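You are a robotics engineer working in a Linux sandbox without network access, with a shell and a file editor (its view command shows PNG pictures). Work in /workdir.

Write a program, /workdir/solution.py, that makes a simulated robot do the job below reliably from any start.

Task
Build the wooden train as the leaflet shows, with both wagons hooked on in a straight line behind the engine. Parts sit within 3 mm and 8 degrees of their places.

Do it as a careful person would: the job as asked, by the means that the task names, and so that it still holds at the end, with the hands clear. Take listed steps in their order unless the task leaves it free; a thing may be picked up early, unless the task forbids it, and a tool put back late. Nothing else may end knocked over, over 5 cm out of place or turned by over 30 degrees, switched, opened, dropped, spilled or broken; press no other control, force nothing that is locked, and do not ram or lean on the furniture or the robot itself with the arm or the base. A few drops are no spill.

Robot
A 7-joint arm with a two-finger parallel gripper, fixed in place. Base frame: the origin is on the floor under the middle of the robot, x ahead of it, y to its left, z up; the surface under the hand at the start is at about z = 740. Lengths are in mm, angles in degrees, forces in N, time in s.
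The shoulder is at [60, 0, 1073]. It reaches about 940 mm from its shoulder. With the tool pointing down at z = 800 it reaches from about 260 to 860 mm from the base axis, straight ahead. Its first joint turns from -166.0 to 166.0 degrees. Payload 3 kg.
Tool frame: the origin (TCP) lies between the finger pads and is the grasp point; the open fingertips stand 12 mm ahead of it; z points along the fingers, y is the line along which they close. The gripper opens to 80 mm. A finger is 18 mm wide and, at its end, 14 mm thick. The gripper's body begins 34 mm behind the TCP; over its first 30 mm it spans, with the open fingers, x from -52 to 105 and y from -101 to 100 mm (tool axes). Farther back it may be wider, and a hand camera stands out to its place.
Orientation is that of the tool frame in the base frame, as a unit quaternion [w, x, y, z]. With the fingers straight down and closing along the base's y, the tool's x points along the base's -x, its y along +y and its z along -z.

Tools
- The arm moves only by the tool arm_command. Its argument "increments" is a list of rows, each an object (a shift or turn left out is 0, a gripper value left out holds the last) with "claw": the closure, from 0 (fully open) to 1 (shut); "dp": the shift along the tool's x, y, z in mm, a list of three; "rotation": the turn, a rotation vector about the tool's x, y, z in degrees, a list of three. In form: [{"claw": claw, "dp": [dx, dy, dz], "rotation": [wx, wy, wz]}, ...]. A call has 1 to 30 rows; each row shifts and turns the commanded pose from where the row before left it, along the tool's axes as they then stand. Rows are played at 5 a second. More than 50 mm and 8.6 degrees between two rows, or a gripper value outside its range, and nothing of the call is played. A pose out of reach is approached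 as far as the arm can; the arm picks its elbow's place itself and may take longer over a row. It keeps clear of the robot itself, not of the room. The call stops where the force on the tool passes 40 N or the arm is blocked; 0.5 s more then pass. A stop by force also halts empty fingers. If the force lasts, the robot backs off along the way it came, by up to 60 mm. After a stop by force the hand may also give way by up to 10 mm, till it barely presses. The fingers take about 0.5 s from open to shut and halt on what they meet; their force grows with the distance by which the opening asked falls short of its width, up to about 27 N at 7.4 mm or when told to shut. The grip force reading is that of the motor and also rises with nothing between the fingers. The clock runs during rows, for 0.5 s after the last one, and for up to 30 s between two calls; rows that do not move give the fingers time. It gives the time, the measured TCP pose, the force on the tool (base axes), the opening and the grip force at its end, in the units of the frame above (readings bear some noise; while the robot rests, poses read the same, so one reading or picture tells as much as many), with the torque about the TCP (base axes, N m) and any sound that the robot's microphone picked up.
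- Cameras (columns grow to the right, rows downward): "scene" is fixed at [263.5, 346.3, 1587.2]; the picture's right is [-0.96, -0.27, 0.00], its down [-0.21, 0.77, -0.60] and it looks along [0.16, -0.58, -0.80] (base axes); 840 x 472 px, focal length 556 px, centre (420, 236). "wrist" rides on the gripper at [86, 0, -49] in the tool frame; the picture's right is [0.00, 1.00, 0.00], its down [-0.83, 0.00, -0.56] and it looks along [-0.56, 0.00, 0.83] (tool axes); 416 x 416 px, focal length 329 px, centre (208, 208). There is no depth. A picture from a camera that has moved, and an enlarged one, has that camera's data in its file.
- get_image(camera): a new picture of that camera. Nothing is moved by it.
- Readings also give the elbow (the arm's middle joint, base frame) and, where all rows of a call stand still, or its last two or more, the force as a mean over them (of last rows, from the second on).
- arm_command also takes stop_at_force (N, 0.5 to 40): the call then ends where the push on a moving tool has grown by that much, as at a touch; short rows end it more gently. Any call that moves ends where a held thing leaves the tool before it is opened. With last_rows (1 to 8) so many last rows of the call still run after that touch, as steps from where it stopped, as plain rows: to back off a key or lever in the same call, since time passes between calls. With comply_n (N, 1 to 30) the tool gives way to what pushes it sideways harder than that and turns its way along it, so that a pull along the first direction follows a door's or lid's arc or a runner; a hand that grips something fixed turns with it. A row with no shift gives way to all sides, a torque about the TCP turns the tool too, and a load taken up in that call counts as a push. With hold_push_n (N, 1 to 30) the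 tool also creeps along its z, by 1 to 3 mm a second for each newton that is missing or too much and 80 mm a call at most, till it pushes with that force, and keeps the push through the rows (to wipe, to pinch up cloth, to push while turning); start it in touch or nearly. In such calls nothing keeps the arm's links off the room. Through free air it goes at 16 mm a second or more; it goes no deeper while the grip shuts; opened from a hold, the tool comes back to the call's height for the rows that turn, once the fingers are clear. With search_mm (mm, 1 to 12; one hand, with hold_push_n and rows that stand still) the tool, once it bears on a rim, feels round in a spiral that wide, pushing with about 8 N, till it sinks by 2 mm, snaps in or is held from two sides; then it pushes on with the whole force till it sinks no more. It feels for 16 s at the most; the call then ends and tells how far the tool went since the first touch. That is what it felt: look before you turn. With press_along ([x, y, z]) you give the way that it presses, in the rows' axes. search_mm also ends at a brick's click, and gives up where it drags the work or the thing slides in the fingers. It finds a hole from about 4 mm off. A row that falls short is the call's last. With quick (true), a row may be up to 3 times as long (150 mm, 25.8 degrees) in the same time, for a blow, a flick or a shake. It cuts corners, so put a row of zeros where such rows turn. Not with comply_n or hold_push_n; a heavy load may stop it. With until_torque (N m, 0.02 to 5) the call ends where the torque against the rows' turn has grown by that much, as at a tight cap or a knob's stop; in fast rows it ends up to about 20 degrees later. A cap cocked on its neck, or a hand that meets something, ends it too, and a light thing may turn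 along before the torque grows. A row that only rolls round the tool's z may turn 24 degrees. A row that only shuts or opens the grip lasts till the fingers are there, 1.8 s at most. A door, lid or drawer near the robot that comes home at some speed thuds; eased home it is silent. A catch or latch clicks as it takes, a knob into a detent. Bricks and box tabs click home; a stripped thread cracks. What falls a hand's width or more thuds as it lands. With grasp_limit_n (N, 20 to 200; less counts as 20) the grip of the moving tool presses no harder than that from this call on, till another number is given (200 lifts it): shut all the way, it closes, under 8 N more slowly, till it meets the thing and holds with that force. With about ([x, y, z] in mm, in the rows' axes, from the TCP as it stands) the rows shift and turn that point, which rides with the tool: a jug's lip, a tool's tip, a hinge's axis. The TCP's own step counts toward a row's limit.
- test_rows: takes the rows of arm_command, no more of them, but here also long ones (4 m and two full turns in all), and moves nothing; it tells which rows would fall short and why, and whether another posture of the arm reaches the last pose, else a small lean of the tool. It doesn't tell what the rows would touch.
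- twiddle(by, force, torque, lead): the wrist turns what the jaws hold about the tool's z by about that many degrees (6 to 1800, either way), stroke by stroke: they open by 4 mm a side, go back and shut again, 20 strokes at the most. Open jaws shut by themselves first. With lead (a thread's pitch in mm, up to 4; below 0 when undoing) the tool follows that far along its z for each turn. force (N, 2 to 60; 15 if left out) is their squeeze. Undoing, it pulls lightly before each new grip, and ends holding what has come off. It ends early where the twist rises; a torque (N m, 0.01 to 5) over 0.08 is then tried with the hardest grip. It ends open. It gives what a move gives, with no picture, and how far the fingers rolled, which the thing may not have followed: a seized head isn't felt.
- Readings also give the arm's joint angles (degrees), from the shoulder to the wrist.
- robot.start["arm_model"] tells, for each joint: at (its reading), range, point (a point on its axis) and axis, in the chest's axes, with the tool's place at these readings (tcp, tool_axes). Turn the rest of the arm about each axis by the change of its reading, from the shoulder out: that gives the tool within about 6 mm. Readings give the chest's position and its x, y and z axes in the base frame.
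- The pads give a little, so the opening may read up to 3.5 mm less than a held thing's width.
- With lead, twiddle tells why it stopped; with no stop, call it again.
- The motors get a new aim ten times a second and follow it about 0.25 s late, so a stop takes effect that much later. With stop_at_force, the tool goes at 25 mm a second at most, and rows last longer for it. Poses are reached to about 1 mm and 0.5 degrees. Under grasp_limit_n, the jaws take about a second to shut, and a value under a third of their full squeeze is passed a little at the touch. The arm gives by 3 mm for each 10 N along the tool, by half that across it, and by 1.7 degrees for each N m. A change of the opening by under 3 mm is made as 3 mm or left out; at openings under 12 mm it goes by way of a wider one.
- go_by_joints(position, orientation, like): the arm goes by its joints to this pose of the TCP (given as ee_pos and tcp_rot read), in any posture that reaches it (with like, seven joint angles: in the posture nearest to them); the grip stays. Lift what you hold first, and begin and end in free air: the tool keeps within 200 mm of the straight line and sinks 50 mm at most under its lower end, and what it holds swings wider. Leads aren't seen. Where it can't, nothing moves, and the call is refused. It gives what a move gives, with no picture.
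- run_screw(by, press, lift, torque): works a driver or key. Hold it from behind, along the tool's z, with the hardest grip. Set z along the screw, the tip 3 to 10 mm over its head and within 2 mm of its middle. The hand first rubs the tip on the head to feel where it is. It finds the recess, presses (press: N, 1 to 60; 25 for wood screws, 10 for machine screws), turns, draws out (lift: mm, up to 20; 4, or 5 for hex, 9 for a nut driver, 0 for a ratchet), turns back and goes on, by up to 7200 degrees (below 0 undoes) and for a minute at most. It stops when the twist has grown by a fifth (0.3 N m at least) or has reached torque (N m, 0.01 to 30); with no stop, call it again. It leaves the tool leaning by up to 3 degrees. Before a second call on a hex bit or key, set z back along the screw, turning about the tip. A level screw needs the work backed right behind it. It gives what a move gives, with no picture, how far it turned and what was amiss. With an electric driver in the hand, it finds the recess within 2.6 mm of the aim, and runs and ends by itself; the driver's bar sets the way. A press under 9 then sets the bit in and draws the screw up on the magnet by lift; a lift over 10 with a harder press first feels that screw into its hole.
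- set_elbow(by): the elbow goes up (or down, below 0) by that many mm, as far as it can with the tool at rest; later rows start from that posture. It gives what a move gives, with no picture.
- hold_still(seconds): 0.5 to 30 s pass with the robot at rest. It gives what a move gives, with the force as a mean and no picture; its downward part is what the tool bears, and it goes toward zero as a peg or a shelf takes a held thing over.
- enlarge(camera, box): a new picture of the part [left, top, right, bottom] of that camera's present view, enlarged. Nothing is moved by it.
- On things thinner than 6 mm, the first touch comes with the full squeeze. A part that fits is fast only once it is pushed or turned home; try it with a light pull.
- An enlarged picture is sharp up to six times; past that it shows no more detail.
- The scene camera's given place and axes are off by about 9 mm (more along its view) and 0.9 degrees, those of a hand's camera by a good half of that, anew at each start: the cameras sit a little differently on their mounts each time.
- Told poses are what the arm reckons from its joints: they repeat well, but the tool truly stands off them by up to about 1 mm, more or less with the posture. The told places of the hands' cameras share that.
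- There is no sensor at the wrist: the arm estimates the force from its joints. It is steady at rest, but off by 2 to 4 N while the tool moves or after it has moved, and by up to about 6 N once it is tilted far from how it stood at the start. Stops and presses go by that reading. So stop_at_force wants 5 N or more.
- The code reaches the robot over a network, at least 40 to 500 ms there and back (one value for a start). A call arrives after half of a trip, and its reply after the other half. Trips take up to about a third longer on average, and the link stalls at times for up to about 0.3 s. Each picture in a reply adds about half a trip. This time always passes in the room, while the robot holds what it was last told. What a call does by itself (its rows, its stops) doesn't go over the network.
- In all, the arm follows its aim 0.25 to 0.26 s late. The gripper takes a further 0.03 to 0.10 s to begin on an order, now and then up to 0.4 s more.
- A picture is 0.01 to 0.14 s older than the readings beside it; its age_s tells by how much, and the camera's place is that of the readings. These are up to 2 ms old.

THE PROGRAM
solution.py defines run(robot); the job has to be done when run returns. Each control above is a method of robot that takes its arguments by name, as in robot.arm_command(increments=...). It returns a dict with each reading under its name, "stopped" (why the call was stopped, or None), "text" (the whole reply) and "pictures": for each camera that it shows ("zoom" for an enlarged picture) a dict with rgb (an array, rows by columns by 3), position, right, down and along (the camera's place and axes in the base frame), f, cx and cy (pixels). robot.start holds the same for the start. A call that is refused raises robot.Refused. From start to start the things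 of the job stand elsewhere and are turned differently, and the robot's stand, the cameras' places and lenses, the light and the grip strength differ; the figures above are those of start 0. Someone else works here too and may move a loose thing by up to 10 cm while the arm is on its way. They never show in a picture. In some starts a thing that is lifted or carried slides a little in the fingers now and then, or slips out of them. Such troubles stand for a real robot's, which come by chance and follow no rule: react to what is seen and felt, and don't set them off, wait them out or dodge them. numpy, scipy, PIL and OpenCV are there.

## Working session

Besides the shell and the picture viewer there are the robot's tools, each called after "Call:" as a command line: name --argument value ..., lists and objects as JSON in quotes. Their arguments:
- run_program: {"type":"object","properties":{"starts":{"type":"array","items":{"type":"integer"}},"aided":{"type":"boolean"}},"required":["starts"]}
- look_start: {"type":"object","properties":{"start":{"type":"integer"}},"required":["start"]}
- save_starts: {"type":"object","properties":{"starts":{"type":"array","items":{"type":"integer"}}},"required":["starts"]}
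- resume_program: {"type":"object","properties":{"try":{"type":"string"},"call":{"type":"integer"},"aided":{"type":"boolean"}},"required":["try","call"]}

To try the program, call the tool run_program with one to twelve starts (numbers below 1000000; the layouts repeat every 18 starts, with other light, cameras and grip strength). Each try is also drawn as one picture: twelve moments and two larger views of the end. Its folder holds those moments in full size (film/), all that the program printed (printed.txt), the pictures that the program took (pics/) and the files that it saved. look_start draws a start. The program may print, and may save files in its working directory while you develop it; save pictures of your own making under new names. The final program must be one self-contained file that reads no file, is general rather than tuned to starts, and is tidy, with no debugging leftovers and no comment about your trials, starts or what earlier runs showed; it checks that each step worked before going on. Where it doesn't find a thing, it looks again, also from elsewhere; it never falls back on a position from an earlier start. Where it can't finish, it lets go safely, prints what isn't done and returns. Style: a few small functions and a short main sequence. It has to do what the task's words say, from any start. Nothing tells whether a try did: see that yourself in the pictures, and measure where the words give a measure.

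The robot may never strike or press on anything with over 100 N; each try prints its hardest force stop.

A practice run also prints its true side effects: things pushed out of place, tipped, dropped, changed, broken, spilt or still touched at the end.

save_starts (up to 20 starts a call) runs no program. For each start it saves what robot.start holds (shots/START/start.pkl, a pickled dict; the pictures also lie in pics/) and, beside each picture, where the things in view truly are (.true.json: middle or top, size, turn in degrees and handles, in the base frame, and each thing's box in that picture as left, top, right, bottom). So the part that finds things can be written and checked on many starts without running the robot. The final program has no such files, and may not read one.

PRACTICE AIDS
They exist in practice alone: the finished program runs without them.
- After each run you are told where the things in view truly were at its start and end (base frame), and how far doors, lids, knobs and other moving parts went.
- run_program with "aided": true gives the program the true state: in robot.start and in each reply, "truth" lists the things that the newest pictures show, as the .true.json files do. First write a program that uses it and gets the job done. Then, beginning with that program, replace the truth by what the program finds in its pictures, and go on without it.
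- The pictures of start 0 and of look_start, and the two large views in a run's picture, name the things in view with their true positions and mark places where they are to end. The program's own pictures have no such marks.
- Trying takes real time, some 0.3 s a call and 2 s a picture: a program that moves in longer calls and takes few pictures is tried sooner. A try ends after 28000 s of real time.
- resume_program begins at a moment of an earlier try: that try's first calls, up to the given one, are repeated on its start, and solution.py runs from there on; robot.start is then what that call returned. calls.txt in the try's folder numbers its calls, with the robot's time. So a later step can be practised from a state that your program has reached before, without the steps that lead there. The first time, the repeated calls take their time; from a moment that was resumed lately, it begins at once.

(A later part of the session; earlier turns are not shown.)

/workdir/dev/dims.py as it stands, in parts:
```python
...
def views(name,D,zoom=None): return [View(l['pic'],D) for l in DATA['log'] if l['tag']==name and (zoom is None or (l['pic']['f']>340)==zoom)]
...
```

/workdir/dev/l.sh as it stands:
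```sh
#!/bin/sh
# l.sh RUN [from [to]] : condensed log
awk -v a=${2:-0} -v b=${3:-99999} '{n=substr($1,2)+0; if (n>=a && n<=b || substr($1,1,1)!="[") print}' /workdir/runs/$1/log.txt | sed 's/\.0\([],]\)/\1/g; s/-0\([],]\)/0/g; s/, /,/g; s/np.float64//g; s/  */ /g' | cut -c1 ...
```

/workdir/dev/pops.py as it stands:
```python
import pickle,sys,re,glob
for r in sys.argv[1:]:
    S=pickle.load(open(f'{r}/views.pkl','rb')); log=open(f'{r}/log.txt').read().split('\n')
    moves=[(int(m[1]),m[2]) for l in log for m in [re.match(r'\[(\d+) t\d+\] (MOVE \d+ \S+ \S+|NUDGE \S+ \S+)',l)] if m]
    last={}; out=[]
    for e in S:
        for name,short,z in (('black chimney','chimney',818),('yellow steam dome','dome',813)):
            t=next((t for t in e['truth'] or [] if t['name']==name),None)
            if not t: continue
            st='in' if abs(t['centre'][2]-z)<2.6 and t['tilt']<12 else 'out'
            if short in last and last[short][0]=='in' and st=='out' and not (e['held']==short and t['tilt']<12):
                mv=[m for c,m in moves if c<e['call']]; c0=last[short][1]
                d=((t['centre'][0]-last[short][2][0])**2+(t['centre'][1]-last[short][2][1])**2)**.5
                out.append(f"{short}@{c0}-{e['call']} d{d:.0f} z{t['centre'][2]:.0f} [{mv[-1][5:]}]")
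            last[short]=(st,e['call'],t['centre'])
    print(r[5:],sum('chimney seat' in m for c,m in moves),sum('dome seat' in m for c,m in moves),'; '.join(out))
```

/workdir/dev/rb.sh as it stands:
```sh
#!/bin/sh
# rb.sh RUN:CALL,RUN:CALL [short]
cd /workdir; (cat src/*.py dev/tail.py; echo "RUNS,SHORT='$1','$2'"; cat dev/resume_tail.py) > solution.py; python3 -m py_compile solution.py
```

Call:
resume_program --try "068_start83" --call 223 --aided true

```text
start 83: the program ran to its end; ended at 410 s after 0 calls; force stops 0; side effects: none; picture: runs/069_start83/film.png
truly, at the start (base frame, mm): toy engine middle [565.0, -131.0, 787.0], turned -87.0 degrees; red boiler block middle [407.0, -211.0, 760.0], turned 80.0 degrees; black chimney middle [321.0, -10.0, 762.0], turned -66.0 degrees; yellow steam dome middle [418.0, 53.0, 757.0], turned -26.0 degrees; yellow cab block middle [516.0, 40.0, 762.0], turned -69.0 degrees; black cab roof middle [354.0, 87.0, 748.0], turned 47.0 degrees; goods wagon middle [602.0, -622.0, 788.0], turned -97.0 degrees; orange long block middle [712.0, -140.0, 751.0], turned 87.0 degrees; white round block middle [538.0, -356.0, 751.0], turned -118.0 degrees; teal long block middle [426.0, -67.0, 751.0], turned 12.0 degrees; yellow round block middle [476.0, -245.0, 751.0], turned -157.0 degrees; green plank middle [312.0, -171.0, 746.0], turned -104.0 degrees; milk wagon middle [490.0, -580.0, 767.0], turned -84.0 degrees; toy milk churn middle [418.0, -325.0, 763.0], turned -129.0 degrees; toy milk churn middle [355.0, -372.0, 763.0], turned 89.0 degrees; toy milk churn middle [611.0, -317.0, 763.0], turned -122.0 degrees
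truly, at the end (base frame, mm): toy engine middle [566.0, -132.0, 787.0], turned -88.0 degrees; red boiler block middle [565.0, -98.0, 790.0], turned -88.0 degrees; black chimney middle [562.0, -81.0, 818.0], turned -67.0 degrees; yellow steam dome middle [564.0, -116.0, 813.0], turned -54.0 degrees; yellow cab block middle [567.0, -155.0, 792.0], turned -88.0 degrees; black cab roof middle [567.0, -155.0, 821.0], turned -88.0 degrees; goods wagon middle [509.0, -607.0, 786.0], turned -93.0 degrees; orange long block middle [712.0, -140.0, 751.0], turned 87.0 degrees; white round block middle [425.0, -426.0, 751.0], turned -109.0 degrees; teal long block middle [426.0, -67.0, 751.0], turned 12.0 degrees; yellow round block middle [476.0, -245.0, 751.0], turned -157.0 degrees; green plank middle [312.0, -171.0, 746.0], turned -104.0 degrees; milk wagon middle [479.0, -575.0, 767.0], turned -84.0 degrees; toy milk churn middle [418.0, -325.0, 763.0], turned -129.0 degrees; toy milk churn middle [355.0, -372.0, 763.0], turned 89.0 degrees; toy milk churn middle [426.0, -172.0, 763.0], turned -118.0 degrees
CRASH  File "solution.py", line 2225, in _restored
    if L.named(nm) and not L.named(STEPS[i][1])[0].loose and norm(L.seat(i)[:2,3]-L.named(nm)[0].pose[:2,3])<10: L.placed[i]=L.named(nm)[0]; L.named(nm)[0].loose=False
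                           ~~~~~~~~~~~~~~~~~~~~^^^
IndexError: list index out of range

done 5 real 1 cpu 1 []
[]
```

```bash
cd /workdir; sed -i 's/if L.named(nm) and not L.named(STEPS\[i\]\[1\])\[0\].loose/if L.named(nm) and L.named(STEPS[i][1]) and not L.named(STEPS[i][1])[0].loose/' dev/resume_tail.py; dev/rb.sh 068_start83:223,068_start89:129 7
```

```text
(no output)
```

Call:
resume_program --try "068_start83" --call 223 --aided true

```text
start 83: the program ran to its end; ended at 912 s after 288 calls; force stops 0; side effects: none; picture: runs/070_start83/film.png
truly, at the start (base frame, mm): toy engine middle [565.0, -131.0, 787.0], turned -87.0 degrees; red boiler block middle [407.0, -211.0, 760.0], turned 80.0 degrees; black chimney middle [321.0, -10.0, 762.0], turned -66.0 degrees; yellow steam dome middle [418.0, 53.0, 757.0], turned -26.0 degrees; yellow cab block middle [516.0, 40.0, 762.0], turned -69.0 degrees; black cab roof middle [354.0, 87.0, 748.0], turned 47.0 degrees; goods wagon middle [602.0, -622.0, 788.0], turned -97.0 degrees; orange long block middle [712.0, -140.0, 751.0], turned 87.0 degrees; white round block middle [538.0, -356.0, 751.0], turned -118.0 degrees; teal long block middle [426.0, -67.0, 751.0], turned 12.0 degrees; yellow round block middle [476.0, -245.0, 751.0], turned -157.0 degrees; green plank middle [312.0, -171.0, 746.0], turned -104.0 degrees; milk wagon middle [490.0, -580.0, 767.0], turned -84.0 degrees; toy milk churn middle [418.0, -325.0, 763.0], turned -129.0 degrees; toy milk churn middle [355.0, -372.0, 763.0], turned 89.0 degrees; toy milk churn middle [611.0, -317.0, 763.0], turned -122.0 degrees
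truly, at the end (base frame, mm): toy engine middle [566.0, -133.0, 787.0], turned -88.0 degrees; red boiler block middle [565.0, -100.0, 790.0], turned -88.0 degrees; black chimney middle [564.0, -83.0, 818.0], turned -66.0 degrees; yellow steam dome middle [565.0, -117.0, 813.0], turned -54.0 degrees; yellow cab block middle [567.0, -156.0, 792.0], turned -88.0 degrees; black cab roof middle [567.0, -156.0, 821.0], turned -88.0 degrees; goods wagon middle [571.0, -273.0, 788.0], turned -88.0 degrees; orange long block middle [570.0, -255.0, 781.0], turned -88.0 degrees; white round block middle [425.0, -426.0, 751.0], turned -109.0 degrees; teal long block middle [426.0, -67.0, 751.0], turned 12.0 degrees; yellow round block middle [476.0, -245.0, 751.0], turned -157.0 degrees; green plank middle [312.0, -171.0, 746.0], turned -104.0 degrees; milk wagon middle [468.0, -575.0, 767.0], turned -91.0 degrees; toy milk churn middle [418.0, -325.0, 763.0], turned -129.0 degrees; toy milk churn middle [355.0, -372.0, 763.0], turned 89.0 degrees; toy milk churn middle [426.0, -172.0, 763.0], turned -118.0 degrees
done 7 real 451 cpu 48 ['6:the arm stopped: stopped in row 8: the held thing ', '6:the arm stopped: stopped in row 6: the held thing ', 'd!', 'dok', 'c!', 'dok', 'cok']
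[] c3 d4
```

Call:
resume_program --try "068_start89" --call 129 --aided true

```text
start 89: the program ran to its end; ended at 911 s after 365 calls; force stops 1, the hardest at 113 N; side effects: none; picture: runs/071_start89/film.png
truly, at the start (base frame, mm): toy engine middle [479.0, 431.0, 787.0], turned -50.0 degrees; red boiler block middle [579.0, 611.0, 760.0], turned 23.0 degrees; black chimney middle [521.0, 546.0, 762.0], turned -143.0 degrees; yellow steam dome middle [416.0, 376.0, 757.0], turned 142.0 degrees; yellow cab block middle [257.0, 664.0, 762.0], turned 107.0 degrees; black cab roof middle [289.0, 371.0, 748.0], turned -47.0 degrees; goods wagon middle [917.0, 145.0, 788.0], turned -53.0 degrees; orange long block middle [610.0, 367.0, 751.0], turned 87.0 degrees; white round block middle [414.0, 293.0, 751.0], turned -1.0 degrees; teal long block middle [573.0, 28.0, 751.0], turned -61.0 degrees; yellow round block middle [576.0, 448.0, 751.0], turned 59.0 degrees; green plank middle [313.0, 460.0, 746.0], turned -42.0 degrees; milk wagon middle [699.0, 67.0, 767.0], turned -25.0 degrees; toy milk churn middle [710.0, -88.0, 763.0], turned 75.0 degrees; toy milk churn middle [467.0, 255.0, 763.0], turned 57.0 degrees; toy milk churn middle [727.0, 370.0, 763.0], turned 53.0 degrees
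truly, at the end (base frame, mm): toy engine middle [533.0, 374.0, 787.0], turned -50.0 degrees; red boiler block middle [512.0, 400.0, 790.0], turned -49.0 degrees; black chimney middle [501.0, 413.0, 818.0], turned 67.0 degrees; yellow steam dome middle [523.0, 388.0, 813.0], turned -133.0 degrees; yellow cab block middle [548.0, 357.0, 792.0], turned 133.0 degrees; black cab roof middle [548.0, 358.0, 821.0], turned -49.0 degrees; goods wagon middle [623.0, 268.0, 788.0], turned -50.0 degrees; orange long block middle [613.0, 282.0, 781.0], turned 130.0 degrees; white round block middle [414.0, 293.0, 751.0], turned -1.0 degrees; teal long block middle [573.0, 28.0, 751.0], turned -61.0 degrees; yellow round block middle [576.0, 448.0, 751.0], turned 59.0 degrees; green plank middle [313.0, 460.0, 746.0], turned -42.0 degrees; milk wagon middle [699.0, 67.0, 767.0], turned -25.0 degrees; toy milk churn middle [710.0, -88.0, 763.0], turned 75.0 degrees; toy milk churn middle [467.0, 255.0, 763.0], turned 57.0 degrees; toy milk churn middle [516.0, 169.0, 763.0], turned 51.0 degrees
done 7 real 497 cpu 74 ['3:the engine is not where it was', 'roof perched', 'd!', 'dok', 'c!', 'dok', 'cok']
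[] c2 d5
```

```bash
cd /workdir; cat dev/s.sh; for r in 070_start83 071_start89; do echo == $r; W=150 dev/l.sh $r | grep -E 'MOVE|TROUBLE|LOST|ASTRAY|find|SLID|lowered|hooked|inspected|STOPPED' | head -48; done
```

```text
#!/bin/sh
# s.sh RUN... : events only
for r in "$@"; do echo "== $r"; W=${W:-150} /workdir/dev/l.sh $r | grep -E "TROUBLE|ASTRAY|FINAL|SOUND|STOPPED|PARK|DRAG|LOST|lowered False|CRASH|Error|SLID" | grep -v "STOPPED arm_command the push\|grew by"; done
== 070_start83
[6 t420] LOST milk wagon
[6 t420] find goods wagon 2 []
[6 t420] find milk wagon 2 [(0.78,478,-574,740,-85,0),(0.74,478,-575,740,95,0),(0.73,479,-574,740,96,0)]
[12 t440] find milk wagon 3 [(0.82,478,-576,740,-85,0),(0.77,478,-576,740,95,0)]
[36 t467] find goods wagon 14 []
[50 t514] inspected 23 boiler 0.88,cab 0.82,roof 0.85,chimne 0.74,dome 0.81
[50 t514] MOVE 5 goods wagon seat cost 96 grip [0,8,82] 10 p13 a0 from [-55,736,801,52,15,19] to [-28,585,822,30,-46,-26]
[65 t545] lowered True goods wagon [1.5,-0.5,1.1,0,-0.2,0.1]
[68 t548] hooked True [0.96,0.6]
[75 t565] inspected 33 boiler 0.89,cab 0.82,roof 0.85,chimne 0.72,dome 0.82
[75 t565] MOVE 6 orange block PARK cost 60 grip [0,0,16] 72 p13 a0 from [-12,667,756,9,0,0] to [10,406,756,90,0,0]
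[85 t582] STOPPED arm_command stopped in row 8: the held thing left the tool; the commanded pose is now the measured one [-0.7,-1.5,1.2] 0.0
[85 t584] TROUBLE the arm stopped: stopped in row 8: the held thing left the tool; the commanded pose is now the measured one v36 [0.89] [0.98]
[87 t586] LOST orange block
[95 t602] find orange block 3 [(0.98,687,-96,740,124,0)]
[101 t618] find orange block 3 [(0.97,686,-95,740,124,0)]
[101 t618] MOVE 6 orange block PARK cost 94 grip [0,0,17] 72 p13 a0 from [-9,633,757,222,18,16] to [10,406,757,45,-17,-17]
[117 t650] lowered True orange block [0.5,0.5,0.3,0.4,0.1,-0.3]
[120 t654] MOVE 6 orange block seat cost 28 grip [0,0,25] 40 p13 a0 from [10,406,765,135,0 0] to [-27,571,796,119,0,0
[131 t669] STOPPED arm_command stopped in row 6: the held thing left the tool; the commanded pose is now the measured one [-0.6,-0.4,0.9] 0.0
[131 t671] TROUBLE the arm stopped: stopped in row 6: the held thing left the tool; the commanded pose is now the measured one v52 [0.99] [0.9]
[132 t672] LOST orange block
[140 t690] find orange block 3 [(0.97,462,77,740,156,0)]
[146 t707] find orange block 3 [(0.97,462,77,740,156,0)]
[146 t707] MOVE 6 orange block seat cost 28 grip [0,0,25] 40 p13 a0 from [11,409,765,145,0 0] to [-27,571,796,119,0 0]
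[162 t738] lowered True orange block [0 0.3,-1,0 0.1,-0.2]
[172 t758] inspected 68 boiler 0.91,cab 0.85,roof 0.87,chimne 0.70,dome 0.81
[179 t778] inspected 71 orange 0.91
[212 t826] inspected 74 boiler 0.89,cab 0.85,roof 0.86,chimne 0.72,dome 0.81
[277 t894] inspected 77 boiler 0.91,cab 0.82,roof 0.88,chimne 0.70,dome 0.80
== 071_start89
[8 t260] LOST engine
[8 t260] TROUBLE the engine is not where it was v3 [0.16,0.09] [0.06,0.03]
[16 t277] LOST chimney
[16 t277] find engine 3 [(0.7,523,387,740,-50,0),(0.69,523,387,740,-49,0)]
[22 t294] find engine 3 [(0.68,523,387,740,-50,0),(0.68,523,388,740,-50,0),(0.68,523,388,740,-50,0)]
[22 t294] find chimney 3 [(0.85,478,570,747,-95,1),(0.48,548,404,740,0,0),(0.4,585,396,747,151,1)]
[28 t315] find chimney 3 [(0.82,476,570,747,-94,1)]
[35 t335] ASTRAY roof [-12.9,6.1,5.1,-2.2,-25.9,9.3]
[35 t335] inspected 15 boiler 0.75,cab 0.75,roof 0.36
[35 t335] MOVE 2 churn PARK cost 0 grip [0,0,27] 26 p13 a0 from [29,765,767,31,0,0] to [20,485,767,30,0,0]
[55 t370] lowered True churn [0.4,-0.6,-0.6,0.1,-0.1,-0.1]
[58 t374] MOVE 2 orange block PARK cost 89 grip [0,0,17] 72 p13 a0 from [34,663,757,143,-19,14] to [49,442,757,135,-17,17]
[75 t406] lowered True orange block [1,0.4,0.5,0.1,0.1,-0.9]
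[78 t409] MOVE 2 roof seat cost 24 grip [0,0,14] 54 p13 a0 from [38,610,831,101,1,-26] to [36,605,828,93,0 0]
[94 t434] lowered True roof [0.5,0.4,-0.5,0.1,0.4,0]
[97 t437] MOVE 3 chimney PARK cost 590 grip [-4,0,38] 24 p13 a0 from [52,673,756,33,-13,-9] to [77,676,756,-93,1,16]
[113 t470] lowered True chimney [0.4,-0.5,0.9,-0.5,-0.2,0]
[117 t476] MOVE 3 chimney PARK cost 47 grip [-5,0,42] 24 p13 a0 from [78,675,757,87,-2,-47] to [74,677,782,120,-18,31]
[137 t509] lowered True chimney [-0.3,0.9,-0.3,0,0.1,0.1]
[141 t515] MOVE 3 chimney seat cost 2 grip [0,0,37] 24 p13 a0 from [74,675,777,1,0,0] to [43,605,833,-3,0,0
[157 t544] lowered True chimney [0.7,-0.1,-0.5,-0.3,-0.1,0.1]
[170 t572] inspected 63 boiler 0.91,cab 0.77,roof 0.88,chimne 0.69
[170 t572] MOVE 4 dome seat cost 36 grip [0,0,26] 22 p13 a0 from [46,519,766,-2,0,0 to [40,603,822,90,0,0]
[185 t602] lowered True dome [0.5,-1.7,0.3,-0.3,0,0.1]
[197 t629] inspected 73 boiler 0.91,cab 0.80,roof 0.88,chimne 0.70,dome 0.85
[197 t629] MOVE 5 goods wagon seat cost 67 grip [0,0,76] 10 p13 a0 from [9,871,816,162,23,-7] to [25,623,816,149,21,-12]
[212 t664] lowered True goods wagon [0.5,-0.3,0.3,0,0.3,0]
[215 t668] hooked True [0.89,0.45]
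[223 t690] inspected 83 boiler 0.91,cab 0.79,roof 0.88,chimne 0.70,dome 0.85
[223 t690] MOVE 6 orange block seat cost 29 grip [0,0,25] 40 p13 a0 from [49,442,765,44,0,0] to [27,620,796,103,0 0
[238 t717] lowered True orange block [-0.4,-1.2,-0.5,0 -0.3,-0.4]
[249 t739] inspected 93 orange 0.94
[258 t763] inspected 96 boiler 0.90,cab 0.78,roof 0.89,chimne 0.71,dome 0.86
[296 t816] inspected 99 boiler 0.90,cab 0.78,roof 0.89,chimne 0.69,dome 0.84
[354 t892] inspected 102 boiler 0.93,cab 0.80,roof 0.88,chimne 0.71,dome 0.86
```

```bash
cd /workdir; for r in runs/067_* runs/068_*; do echo $r $(grep FINAL $r/log.txt 2>/dev/null | tail -1 | cut -d' ' -f3-); done; python3 dev/pops.py runs/067_* runs/068_* 2>&1 | tail -30; cat src/*.py | awk 'length>100' | wc -l
```

```text
runs/067_start72 FINAL [[-1.2, 0.9, 0.7, 0.6, -0.1, -0.6], [-1.1, -1.1, 0.4, -0.5, -0.1, -0.2]]
runs/067_start73 FINAL [[-0.3, 1.0, 0.0, 0.4, 0.3, 0.3], [0.9, -0.5, 1.0, -0.3, -0.4, -0.6]]
runs/067_start74 FINAL [[0.7, 2.3, 0.4, -0.2, -0.0, 0.3], [0.1, -0.2, 0.5, 0.4, -0.2, -0.1]]
runs/067_start75
runs/067_start76
runs/067_start80
runs/067_start81 FINAL [[-0.7, 1.5, 1.0, 0.1, -0.1, 0.8], [0.0, -0.6, 1.0, -0.1, -0.2, -0.3]]
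runs/067_start82 FINAL [[1.6, 1.5, 0.4, 0.1, 0.3, -0.1], [0.6, 0.6, 0.7, -0.2, -0.1, -0.4]]
runs/068_start75 FINAL [[1.2, -0.3, -0.4, 0.1, 0.1, 0.3], [1.3, -0.9, 0.8, -0.0, -0.4, -0.2]]
runs/068_start76 FINAL [[0.7, 2.4, -0.2, -0.1, -0.0, 0.1], [1.0, 0.6, 0.4, 0.2, -0.0, 0.3]]
runs/068_start83
runs/068_start84 FINAL [[-2.0, 0.3, 0.3, -0.0, -0.4, -0.2], [-1.1, 0.6, -0.6, -0.0, 0.1, 0.3]]
runs/068_start85 FINAL [[1.0, -1.1, 0.0, 0.2, 0.4, -0.0], [0.8, -1.4, 1.1, -0.2, -0.3, -0.5]]
runs/068_start86 FINAL [[0.7, 2.1, -0.4, -0.1, 0.3, 0.8], [1.1, 1.3, 1.1, 0.2, -0.2, -0.5]]
runs/068_start87 FINAL [[1.0, 2.0, 0.3, 0.4, 0.2, -0.1], [1.0, -0.3, 0.8, -0.2, -0.0, -0.4]]
runs/068_start88
runs/068_start89
067_start72 2 3 chimney@240-244 d99 z750 [4 dome seat]; dome@240-244 d290 z751 [4 dome seat]
067_start73 3 3 chimney@158-160 d11 z833 [5 goods wagon]; dome@158-160 d9 z820 [5 goods wagon]; chimney@373-375 d188 z764 [6 orange block]; dome@377-379 d17 z821 [6 orange block]
067_start74 1 1 
067_start75 2 1 
067_start76 1 1 
067_start80 1 2 dome@726-728 d6 z824 [11 milk wagon]; chimney@970-974 d141 z750 [4 dome seat]; dome@970-974 d1379 z11 [4 dome seat]
067_start81 1 2 
067_start82 1 1 
Traceback (most recent call last):
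  File "/workdir/dev/pops.py", line 3, in <module>
    S=pickle.load(open(f'{r}/views.pkl','rb')); log=open(f'{r}/log.txt').read().split('\n')
                  ~~~~^^^^^^^^^^^^^^^^^^^^^^^
FileNotFoundError: [Errno 2] No such file or directory: 'runs/068_start75/views.pkl'
37
```

```bash
cd /workdir; python3 - <<'E'
import pickle
S=pickle.load(open('runs/068_start86/views.pkl','rb'))
seen={}
for e in S[-14:]:
    for t in e['truth']: seen[t['name']]=t
for n,t in seen.items(): print({k:v for k,v in t.items() if k!='box'})
E
```

```text
{'name': 'toy engine', 'centre': [459.0, 464.0, 787.0], 'size': [145.0, 52.0, 71.0], 'yaw': -41.0, 'tilt': 0, 'foot_top_z': [752.0, 823.0]}
{'name': 'red boiler block', 'centre': [434.0, 486.0, 790.0], 'size': [70.0, 44.0, 40.0], 'yaw': 140.0, 'tilt': 0, 'foot_top_z': [770.0, 810.0]}
{'name': 'black chimney', 'centre': [420.0, 498.0, 818.0], 'size': [24.0, 24.0, 45.0], 'yaw': -15.0, 'tilt': 3, 'foot_top_z': [795.0, 842.0]}
{'name': 'yellow steam dome', 'centre': [447.0, 475.0, 813.0], 'size': [22.0, 22.0, 34.0], 'yaw': -122.0, 'tilt': 5, 'foot_top_z': [795.0, 831.0]}
{'name': 'yellow cab block', 'centre': [476.0, 449.0, 792.0], 'size': [36.0, 50.0, 44.0], 'yaw': -41.0, 'tilt': 0, 'foot_top_z': [770.0, 814.0]}
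{'name': 'black cab roof', 'centre': [477.0, 449.0, 821.0], 'size': [42.0, 54.0, 15.0], 'yaw': 139.0, 'tilt': 0, 'foot_top_z': [814.0, 829.0]}
{'name': 'goods wagon', 'centre': [566.0, 373.0, 788.0], 'size': [175.0, 52.0, 73.0], 'yaw': -40.0, 'tilt': 0, 'foot_top_z': [752.0, 825.0]}
{'name': 'orange long block', 'centre': [552.0, 384.0, 781.0], 'size': [72.0, 40.0, 22.0], 'yaw': -40.0, 'tilt': 0, 'foot_top_z': [770.0, 792.0]}
{'name': 'white round block', 'centre': [594.0, 349.0, 781.0], 'size': [34.0, 34.0, 22.0], 'yaw': 147.0, 'tilt': 0, 'foot_top_z': [770.0, 792.0]}
{'name': 'teal long block', 'centre': [581.0, 360.0, 803.0], 'size': [72.0, 40.0, 22.0], 'yaw': -41.0, 'tilt': 0, 'foot_top_z': [792.0, 814.0]}
{'name': 'yellow round block', 'centre': [539.0, 396.0, 803.0], 'size': [34.0, 34.0, 22.0], 'yaw': -105.0, 'tilt': 0, 'foot_top_z': [792.0, 814.0]}
{'name': 'green plank', 'centre': [567.0, 372.0, 820.0], 'size': [110.0, 40.0, 12.0], 'yaw': -40.0, 'tilt': 0, 'foot_top_z': [814.0, 826.0]}
{'name': 'milk wagon', 'centre': [684.0, 272.0, 767.0], 'size': [175.0, 52.0, 30.0], 'yaw': -41.0, 'tilt': 0, 'foot_top_z': [752.0, 782.0]}
{'name': 'toy milk churn', 'centre': [684.0, 272.0, 793.0], 'size': [26.0, 26.0, 47.0], 'yaw': -77.0, 'tilt': 0, 'foot_top_z': [770.0, 817.0]}
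```

```bash
cd /workdir; cat > dev/straight.py <<'E'
import pickle,sys,numpy as np,os
for r in sys.argv[1:]:
    if not os.path.exists(f'{r}/views.pkl'): continue
    S=pickle.load(open(f'{r}/views.pkl','rb')); seen={}
    if not S[-1].get('truth'): continue
    for e in S:
        for t in e['truth'] or []: seen[t['name']]=t
    c=lambda n:np.array(seen[n]['centre'][:2])
    E,G,M=c('toy engine'),c('goods wagon'),c('milk wagon')
    u=(M-E)/np.linalg.norm(M-E); n=np.array([-u[1],u[0]]); a=np.degrees(np.arctan2(u[1],u[0]))
    w=lambda x:(x+180)%360-180
    print(r[5:],'bow',round((G-E)@n,1),'len',round((G-E)@u,1),round((M-G)@u,1),'yaws',[round(w(seen[k]['yaw']-a),1) for k in ('toy engine','goods wagon','milk wagon')])
E
python3 dev/straight.py runs/067_* runs/068_* | sed 's/np.float64//g'
```

```text
067_start72 bow 1.6 len 138.2 152.3 yaws [(0.6), (-0.4), (-0.4)]
067_start73 bow -0.6 len 137.8 155.2 yaws [(0.6), (0.6), (-0.4)]
067_start74 bow 0.9 len 139.8 154.5 yaws [(-0.0), (-0.0), (-0.0)]
067_start75 bow -0.0 len 140.5 155.1 yaws [(0.1), (0.1), (-0.9)]
067_start76 bow 24.4 len 137.9 286.1 yaws [(9.8), (9.8), (26.8)]
067_start80 bow 0.1 len 138.2 153.3 yaws [(1.3), (-0.7), (-0.7)]
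067_start81 bow -0.8 len 138.3 153.8 yaws [(-1.1), (-0.1), (-0.1)]
067_start82 bow 0.3 len 140.2 155.4 yaws [(-0.1), (-0.1), (-0.1)]
068_start76 bow 0.8 len 140.1 155.1 yaws [(-0.1), (-0.1), (-0.1)]
068_start84 bow -0.4 len 137.1 153.4 yaws [(-0.6), (-0.6), (0.4)]
068_start85 bow -0.3 len 140.2 155.8 yaws [(1.0), (-0.0), (-0.0)]
068_start86 bow 0.2 len 140.5 155.3 yaws [(-0.5), (0.5), (-0.5)]
068_start87 bow 1.3 len 139.6 155.8 yaws [(-0.3), (-0.3), (-1.3)]
068_start89 bow 228.9 len 386.3 -35.0 yaws [(11.6), (8.6), (36.6)]
```

```bash
cd /workdir; python3 dev/pops.py runs/068_start{76,84,85,86,87,89} runs/070* runs/071*; cat dev/pops.py; W=200 dev/l.sh 067_start73 154 162; echo; W=200 dev/l.sh 067_start73 369 381; echo; W=200 dev/l.sh 067_start80 722 731
```

```text
068_start76 1 1 
068_start84 1 1 
068_start85 1 1 
068_start86 1 1 
068_start87 1 1 
068_start89 1 0 chimney@124-128 d82 z750 [3 chimney seat]
070_start83 0 0 
071_start89 1 1 
import pickle,sys,re,glob
for r in sys.argv[1:]:
    S=pickle.load(open(f'{r}/views.pkl','rb')); log=open(f'{r}/log.txt').read().split('\n')
    moves=[(int(m[1]),m[2]) for l in log for m in [re.match(r'\[(\d+) t\d+\] (MOVE \d+ \S+ \S+|NUDGE \S+ \S+)',l)] if m]
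    last={}; out=[]
    for e in S:
        for name,short,z in (('black chimney','chimney',818),('yellow steam dome','dome',813)):
            t=next((t for t in e['truth'] or [] if t['name']==name),None)
            if not t: continue
            st='in' if abs(t['centre'][2]-z)<2.6 and t['tilt']<12 else 'out'
            if short in last and last[short][0]=='in' and st=='out' and not (e['held']==short and t['tilt']<12):
                mv=[m for c,m in moves if c<e['call']]; c0=last[short][1]
                d=((t['centre'][0]-last[short][2][0])**2+(t['centre'][1]-last[short][2][1])**2)**.5
                out.append(f"{short}@{c0}-{e['call']} d{d:.0f} z{t['centre'][2]:.0f} [{mv[-1][5:]}]")
            last[short]=(st,e['call'],t['centre'])
    print(r[5:],sum('chimney seat' in m for c,m in moves),sum('dome seat' in m for c,m in moves),'; '.join(out))
[154 t267] hold v62 [-0.4,0,-0.5,-0.1,0 -0.1] sup 0.73/0.73 n 1 sh 0.74 w 9.7
[155 t271] travel [-27,594,929,-8,12,-1] err [-0.4,-0.5,0.6,-0.1,-0.1,0.2] j [-19.9,14.5,-7.3,126.4,1,27.1,7.7]
[156 t271] hold v63 [-0.4,0.1,-0.6,-0.1,0 -0.1] sup 0.70/0.70 n 1 sh 0.74 w 9.7
[156 t271] strangers [[864,-943,750]]
[157 t274] close [23.1,-0.8,107.5,-0.1,0,0 err [-0.4,-0.4,1,0.1,-0.2,0.2]
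[158 t274] hold v64 [-0.3,0.3,-0.6,0.1,-0.1,-0.2] sup 0.72/0.72 n 1 sh 0.74 w 9.7
[159 t276] descend 24.5 TOUCH 6.7 fix [-0.1,0,0 0.1,0.2,-0.1] err [-2.6,-0.4,-6.3,-0.7,0.4,0.1] F [0.1,0.2,0.8]
[160 t276] hold v65 [-1.3,0.1,-1,-0.2,0.9,-0.3] sup 0.68/0.68 n 28 sh 0.74 w 9.7
[160 t276] lowered True goods wagon [-0.5,0.5,2.5,-0.1,1.8,-0.1]
[161 t276] SOUND heard: thud
[161 t279] jaws 23 22.7 0.0
[162 t280] move [-14.3,0.4,-68,0,0 0] err [0.2,-0.5,0.8,-0.1,0.1,0] F [0,1.1,-0.5] 

[369 t651] jaws 0 39.2 29.3
[370 t653] move [0 0,-45,0 0,0] err [-0.4,0 -0.4,0 0.2,-0.2] F [-1.2,0.6,-1.7] 
[371 t653] hold v149 [-0.2,-0.3,-0.6,-0.1,0.2,0.2] sup 0.89/0.89 n 1 sh 0.85 w 39.2
[372 t658] travel [-26,586,922,123,0,0 err [-0.2,-0.2,0.1,0.2,0,0.3] j [-29.9,17.3,4.1,119.3,-2.1,42.9,-121.6]
[373 t658] hold v150 [-0.2,-0.4,-0.6,-0.2,0.3,0.2] sup 0.86/0.86 n 1 sh 0.85 w 39.2
[373 t658] locate goods wagon v[150] [-1,-1.5,0.4,0 0,1.5] sup/ov [(0.47,0.84),(0.42,0.82)] sh 0.80
[374 t658] SOUND heard: thud
[374 t660] close [-1.5,2,64.6,0.1,0.1,-1.4] err [0.4,-1.1,-1.3,-0.1,-0.2,0]
[375 t660] hold v151 [-0.2,-0.4,-0.3,-0.1,0.7,-0.1] sup 0.94/0.94 n 1 sh 0.85 w 39.2
[375 t660] locate goods wagon v[150,151] [0,-0.6,0.4,0 0,0.7] sup/ov [(0.59,0.88),(0.46,0.84)] sh 0.79
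[376 t662] close [-0.2,1.4,1.5,-0.1,0.4,-1.1] err [-0.3,-0.6,0 -0.1,0.1,0.1]
[377 t662] hold v152 [-0.2,-0.4,-0.3,-0.3,0.9,0 sup 0.91/0.91 n 1 sh 0.85 w 39.2
[377 t662] locate goods wagon v[150,152] [1.5,-0.3,0 0 -0.1,-0.2] sup/ov [(0.48,0.88),(0.43,0.86)] sh 0.79
[378 t664] descend 65 TOUCH 60.6 fix [1.4,0.2,0.1,0.1,0.3,0.3] err [0.9,-0.5,-60.6,0,0.2,-0.3] F [-0.5,1.6,1]
[379 t664] hold v153 [-0.3,-0.5,-0.2,-0.3,1.3,0] sup 0.92/0.92 n 1 sh 0.84 w 39.2
[379 t664] lowered False orange block [-0.1,-0.2,56.9,0,0.2,0.3]
[380 t664] SOUND heard: thud
[380 t666] move [0.4,-0.1,-22.3,0,0 0] err [-0.3,-0.1,0.4,0,0.3,-0.3] F [0.9,-0.2,-1.3] 
[381 t666] hold v154 [-0.4,-0.3,-0.2,0,1.3,-0.2] sup 0.98/0.98 n 1 sh 0.84 w 39.2
[381 t666] locate goods wagon v[154] [6.5,-0.2,-0.4,0.1,0.1,0.1] sup/ov [(0.87,0.9),(0.52,0.86)] sh 0.60

[722 t1491] hold v276 [-0.2,0.3,0,0 0.2,0] sup 0.66/0.66 n 28 sh 0.62 w 51.8
[723 t1495] close [158.9,0.3,111.4,0 -0.2,0.2] err [-0.4,-0.1,0.4,0.2,0.2,0
[724 t1495] hold v277 [0,0 0,0 0,0] SLID [-0.4,0.5,-4.5,-0.1,0.2,-1] sup 0.69/0.23 n 28 sh 0.63 w 51.8
[725 t1498] close [0.3,0.2,-4.5,0,0 -1] err [-0.4,0.2,0.7,0.1,0.1,0.1]
[726 t1498] hold v278 [0 0.1,0 0.1,0 -0.1] sup 0.71/0.71 n 1 sh 0.65 w 51.8
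[727 t1501] descend 24.5 TOUCH 4.7 fix [0,0.1,0 -0.1,0 -0.1] err [-0.2,0.5,-4.7,0.1,0 0.3] F [-1.6,0.9,-2.9]
[728 t1501] hold v279 [-0.5,-0.1,-0.4,-0.1,1.4,0 sup 0.67/0.66 n 28 sh 0.65 w 51.8
[728 t1501] lowered True milk wagon [-0.5,-0.8,0.5,0.2,1.5,-0.2]
[729 t1503] jaws 65 64.7 0.0
[730 t1505] move [0.4,0.2,-69.5,0 0,0 err [-0.1,0.2,-0.9,0.1,0 -0.2] F [-1.6,0.8,-1.7] 
[731 t1505] locate milk wagon v[280] [-1.8,-0.7,-0.3,-0.1,0,-1.5] sup/ov [(0.6,0.93),(0.51,0.93)] sh 0.99
[731 t1505] load 280 white 0.75
[731 t1505] MOVE 12 churn seat cost 11 grip [0,0,32] 26 from [-31,681,772,44,0,0] to [-41,579,803,96,0 0
```

```bash
cd /workdir; awk 'length>100 {print FILENAME":"FNR": "$0}' src/*.py; python3 -m pyflakes --version; python3 -m black --version; python3 -m ruff --version
```

```text
src/20_parts.py:86:     return Shape([('white', apply(spin(y=-60), box((-margin, 297), (-210, 210), (-2, 1 + margin))))])
src/20_parts.py:155:                        [(ON_END, [18])] + [((roll, 0, 0), [18]) for roll in (59, 92, 124, 156, 180)]),
src/35_find.py:20:     return cv2.warpAffine(image.astype(np.float32), np.float32(np.c_[np.eye(2), -corner]), (size, size))
src/35_find.py:68:     fits = [presence(part, T, views, blockers, (0.5, 0.5, 0.2, 1, 1, 0.5)) for T in rocked(part, seat)]
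src/35_find.py:202:         maps = [crop((2 * view.colours[n] - 1) * free, corner - slack, size + 2 * slack) for n in numbers]
src/35_find.py:239:             T, support, _ = fit(thing.shape, T, [view], blockers, flat(5, 6), reaches=(7, 5, 4, 3, 2))
src/35_find.py:278:     probes = apply(spin(y=-60), np.c_[inner + outer, np.zeros(2 * len(inner))]).clip(min=(-99, -999, 0))
src/35_find.py:279:     whites = [np.where(open_pixels(view, []), cv2.blur(view.colours[COLOURS.index('white')], (9, 9)), np.nan)
src/35_find.py:282:     grid = np.array(list(product(np.arange(-50, 51, 2.5) + middle, range(450, 950, 20), range(-60, 61, 5))))
src/35_find.py:285:         turned = places[:, None] + np.exp(1j * np.radians(grid[:, :1] + grid[:, 2:])) * (probes[:, :2] @ (1, 1j))
src/35_find.py:286:         points = np.dstack([turned.real, turned.imag, np.broadcast_to(TABLE + probes[:, 2], turned.shape)])
src/35_find.py:290:             seen = cv2.remap(white.astype(np.float32), pixels, None, cv2.INTER_NEAREST, borderValue=np.nan)
src/35_find.py:293:         T = pose((places[best].real, places[best].imag, TABLE), (0, 0, grid[best, 0] + grid[best, 2]))
src/35_find.py:319:     return (*unpack(result.x), np.sqrt(np.mean(misses(result.x).reshape(len(views), -1) ** 2, 1)).max())
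src/35_find.py:335:         T, correction = T @ pose(change[:3], change[3:6]), correction @ pose(change[6:9], change[9:])
src/40_arm.py:17:     return (shift(*SHOULDER[:2]) @ spin(z=azimuth) @ pose((radius, 0, z), (lean_aside, -lean_out, 0))
src/40_arm.py:70:     steps = np.r_[np.arange(1, ramp_rows + 1), np.full(int(np.ceil(rows)) - ramp_rows, ramp_rows + 1),
src/40_arm.py:77:     return paced(lambda s: a @ pose(s * step[:3], s * step[3:]), norm(step[:3]), norm(step[3:]), speed)
src/40_arm.py:147:         self.read(self.robot.arm_command(increments=[{'claw': 1 - self.opening / 80}] + [{}] * rest))
src/50_plan.py:97:             yield Grasp(tool @ shift(z=np.clip((30 - abs(tilt)) / 1.5, -10, 0)), width, cost + abs(tilt))
src/50_plan.py:137:     return [Grasp(inv(lying) @ pose(top, (0, 0, roll)) @ spin(y=180 + tilt) @ shift(-tilt / 5, 0, -12),
src/50_plan.py:221:         level = [T for p, q in zip(corners, corners[1:]) if not np.allclose(p, q) for T in arc(p, q)]
src/50_plan.py:222:         if z < 1150 and all(np.isfinite(strain(T, LEEWAY)) and room(points, T, boxes, least).min() >= least
src/50_plan.py:224:             up, down = ([] if np.allclose(p, q) else line(p, q) for p, q in ((start, first), (last, end)))
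src/50_plan.py:297:         return [(self.kinds[STEPS[step][0]].shape, self.seat(step)) for step in self.todo if step < until]
src/50_plan.py:334:         """A small turn of the engine that gives the train to come a wider berth, if it needs one."""
src/50_plan.py:344:         return best_move(engine, engine.pose @ spin(z=turn), cloud(self.bodies(engine))) if turn else NO_MOVE
src/50_plan.py:440:                  for toll, goal in sorted(choices, key=lambda choice: choice[0]) if toll + 70 < best.cost)
src/60_eyes.py:71:             if slid > 0.5 and (slid > support + 0.08 or max(differ(view.tool @ self.anchor, T)) > 2):
src/60_eyes.py:108:         self.check(self.arm.follow(direct if free else line(start, level) + line(level, T, 25), rest=1))
src/60_eyes.py:125:         view.pose, view.cover = T @ self.mount @ self.correction, [(hand_shape(round(self.arm.width)), T)]
src/60_eyes.py:140:         """Views of a point from the first few of the stands (roll, lean, distance) that are free."""
src/60_eyes.py:174:             near = norm(place[:2] - view.tool[:2, 3]) < 170 and layout.outside(place[None, :2])[0] < 0
src/60_eyes.py:207:         """How far a part leans toward its seat's y, measured in an enlarged picture; and its pose."""
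src/60_eyes.py:245:                 fits = [fit(engine.shape, T, [view], [], (5, 5, 3, 1, 1, 4), reaches=(7, 5, 4, 3, 2))
src/60_eyes.py:308:         layout.area = ConvexHull(np.vstack([cloud([t.body for t in layout.things]), corners])[:, :2])
src/70_job.py:69:     if mark and (hand.unsure or np.isinf(hand.held.grasp.bother(goal(), cloud(hand.layout.bodies()), LEEWAY))):
python3.13: No module named pyflakes
python3.13: No module named black
python3.13: No module named ruff
```

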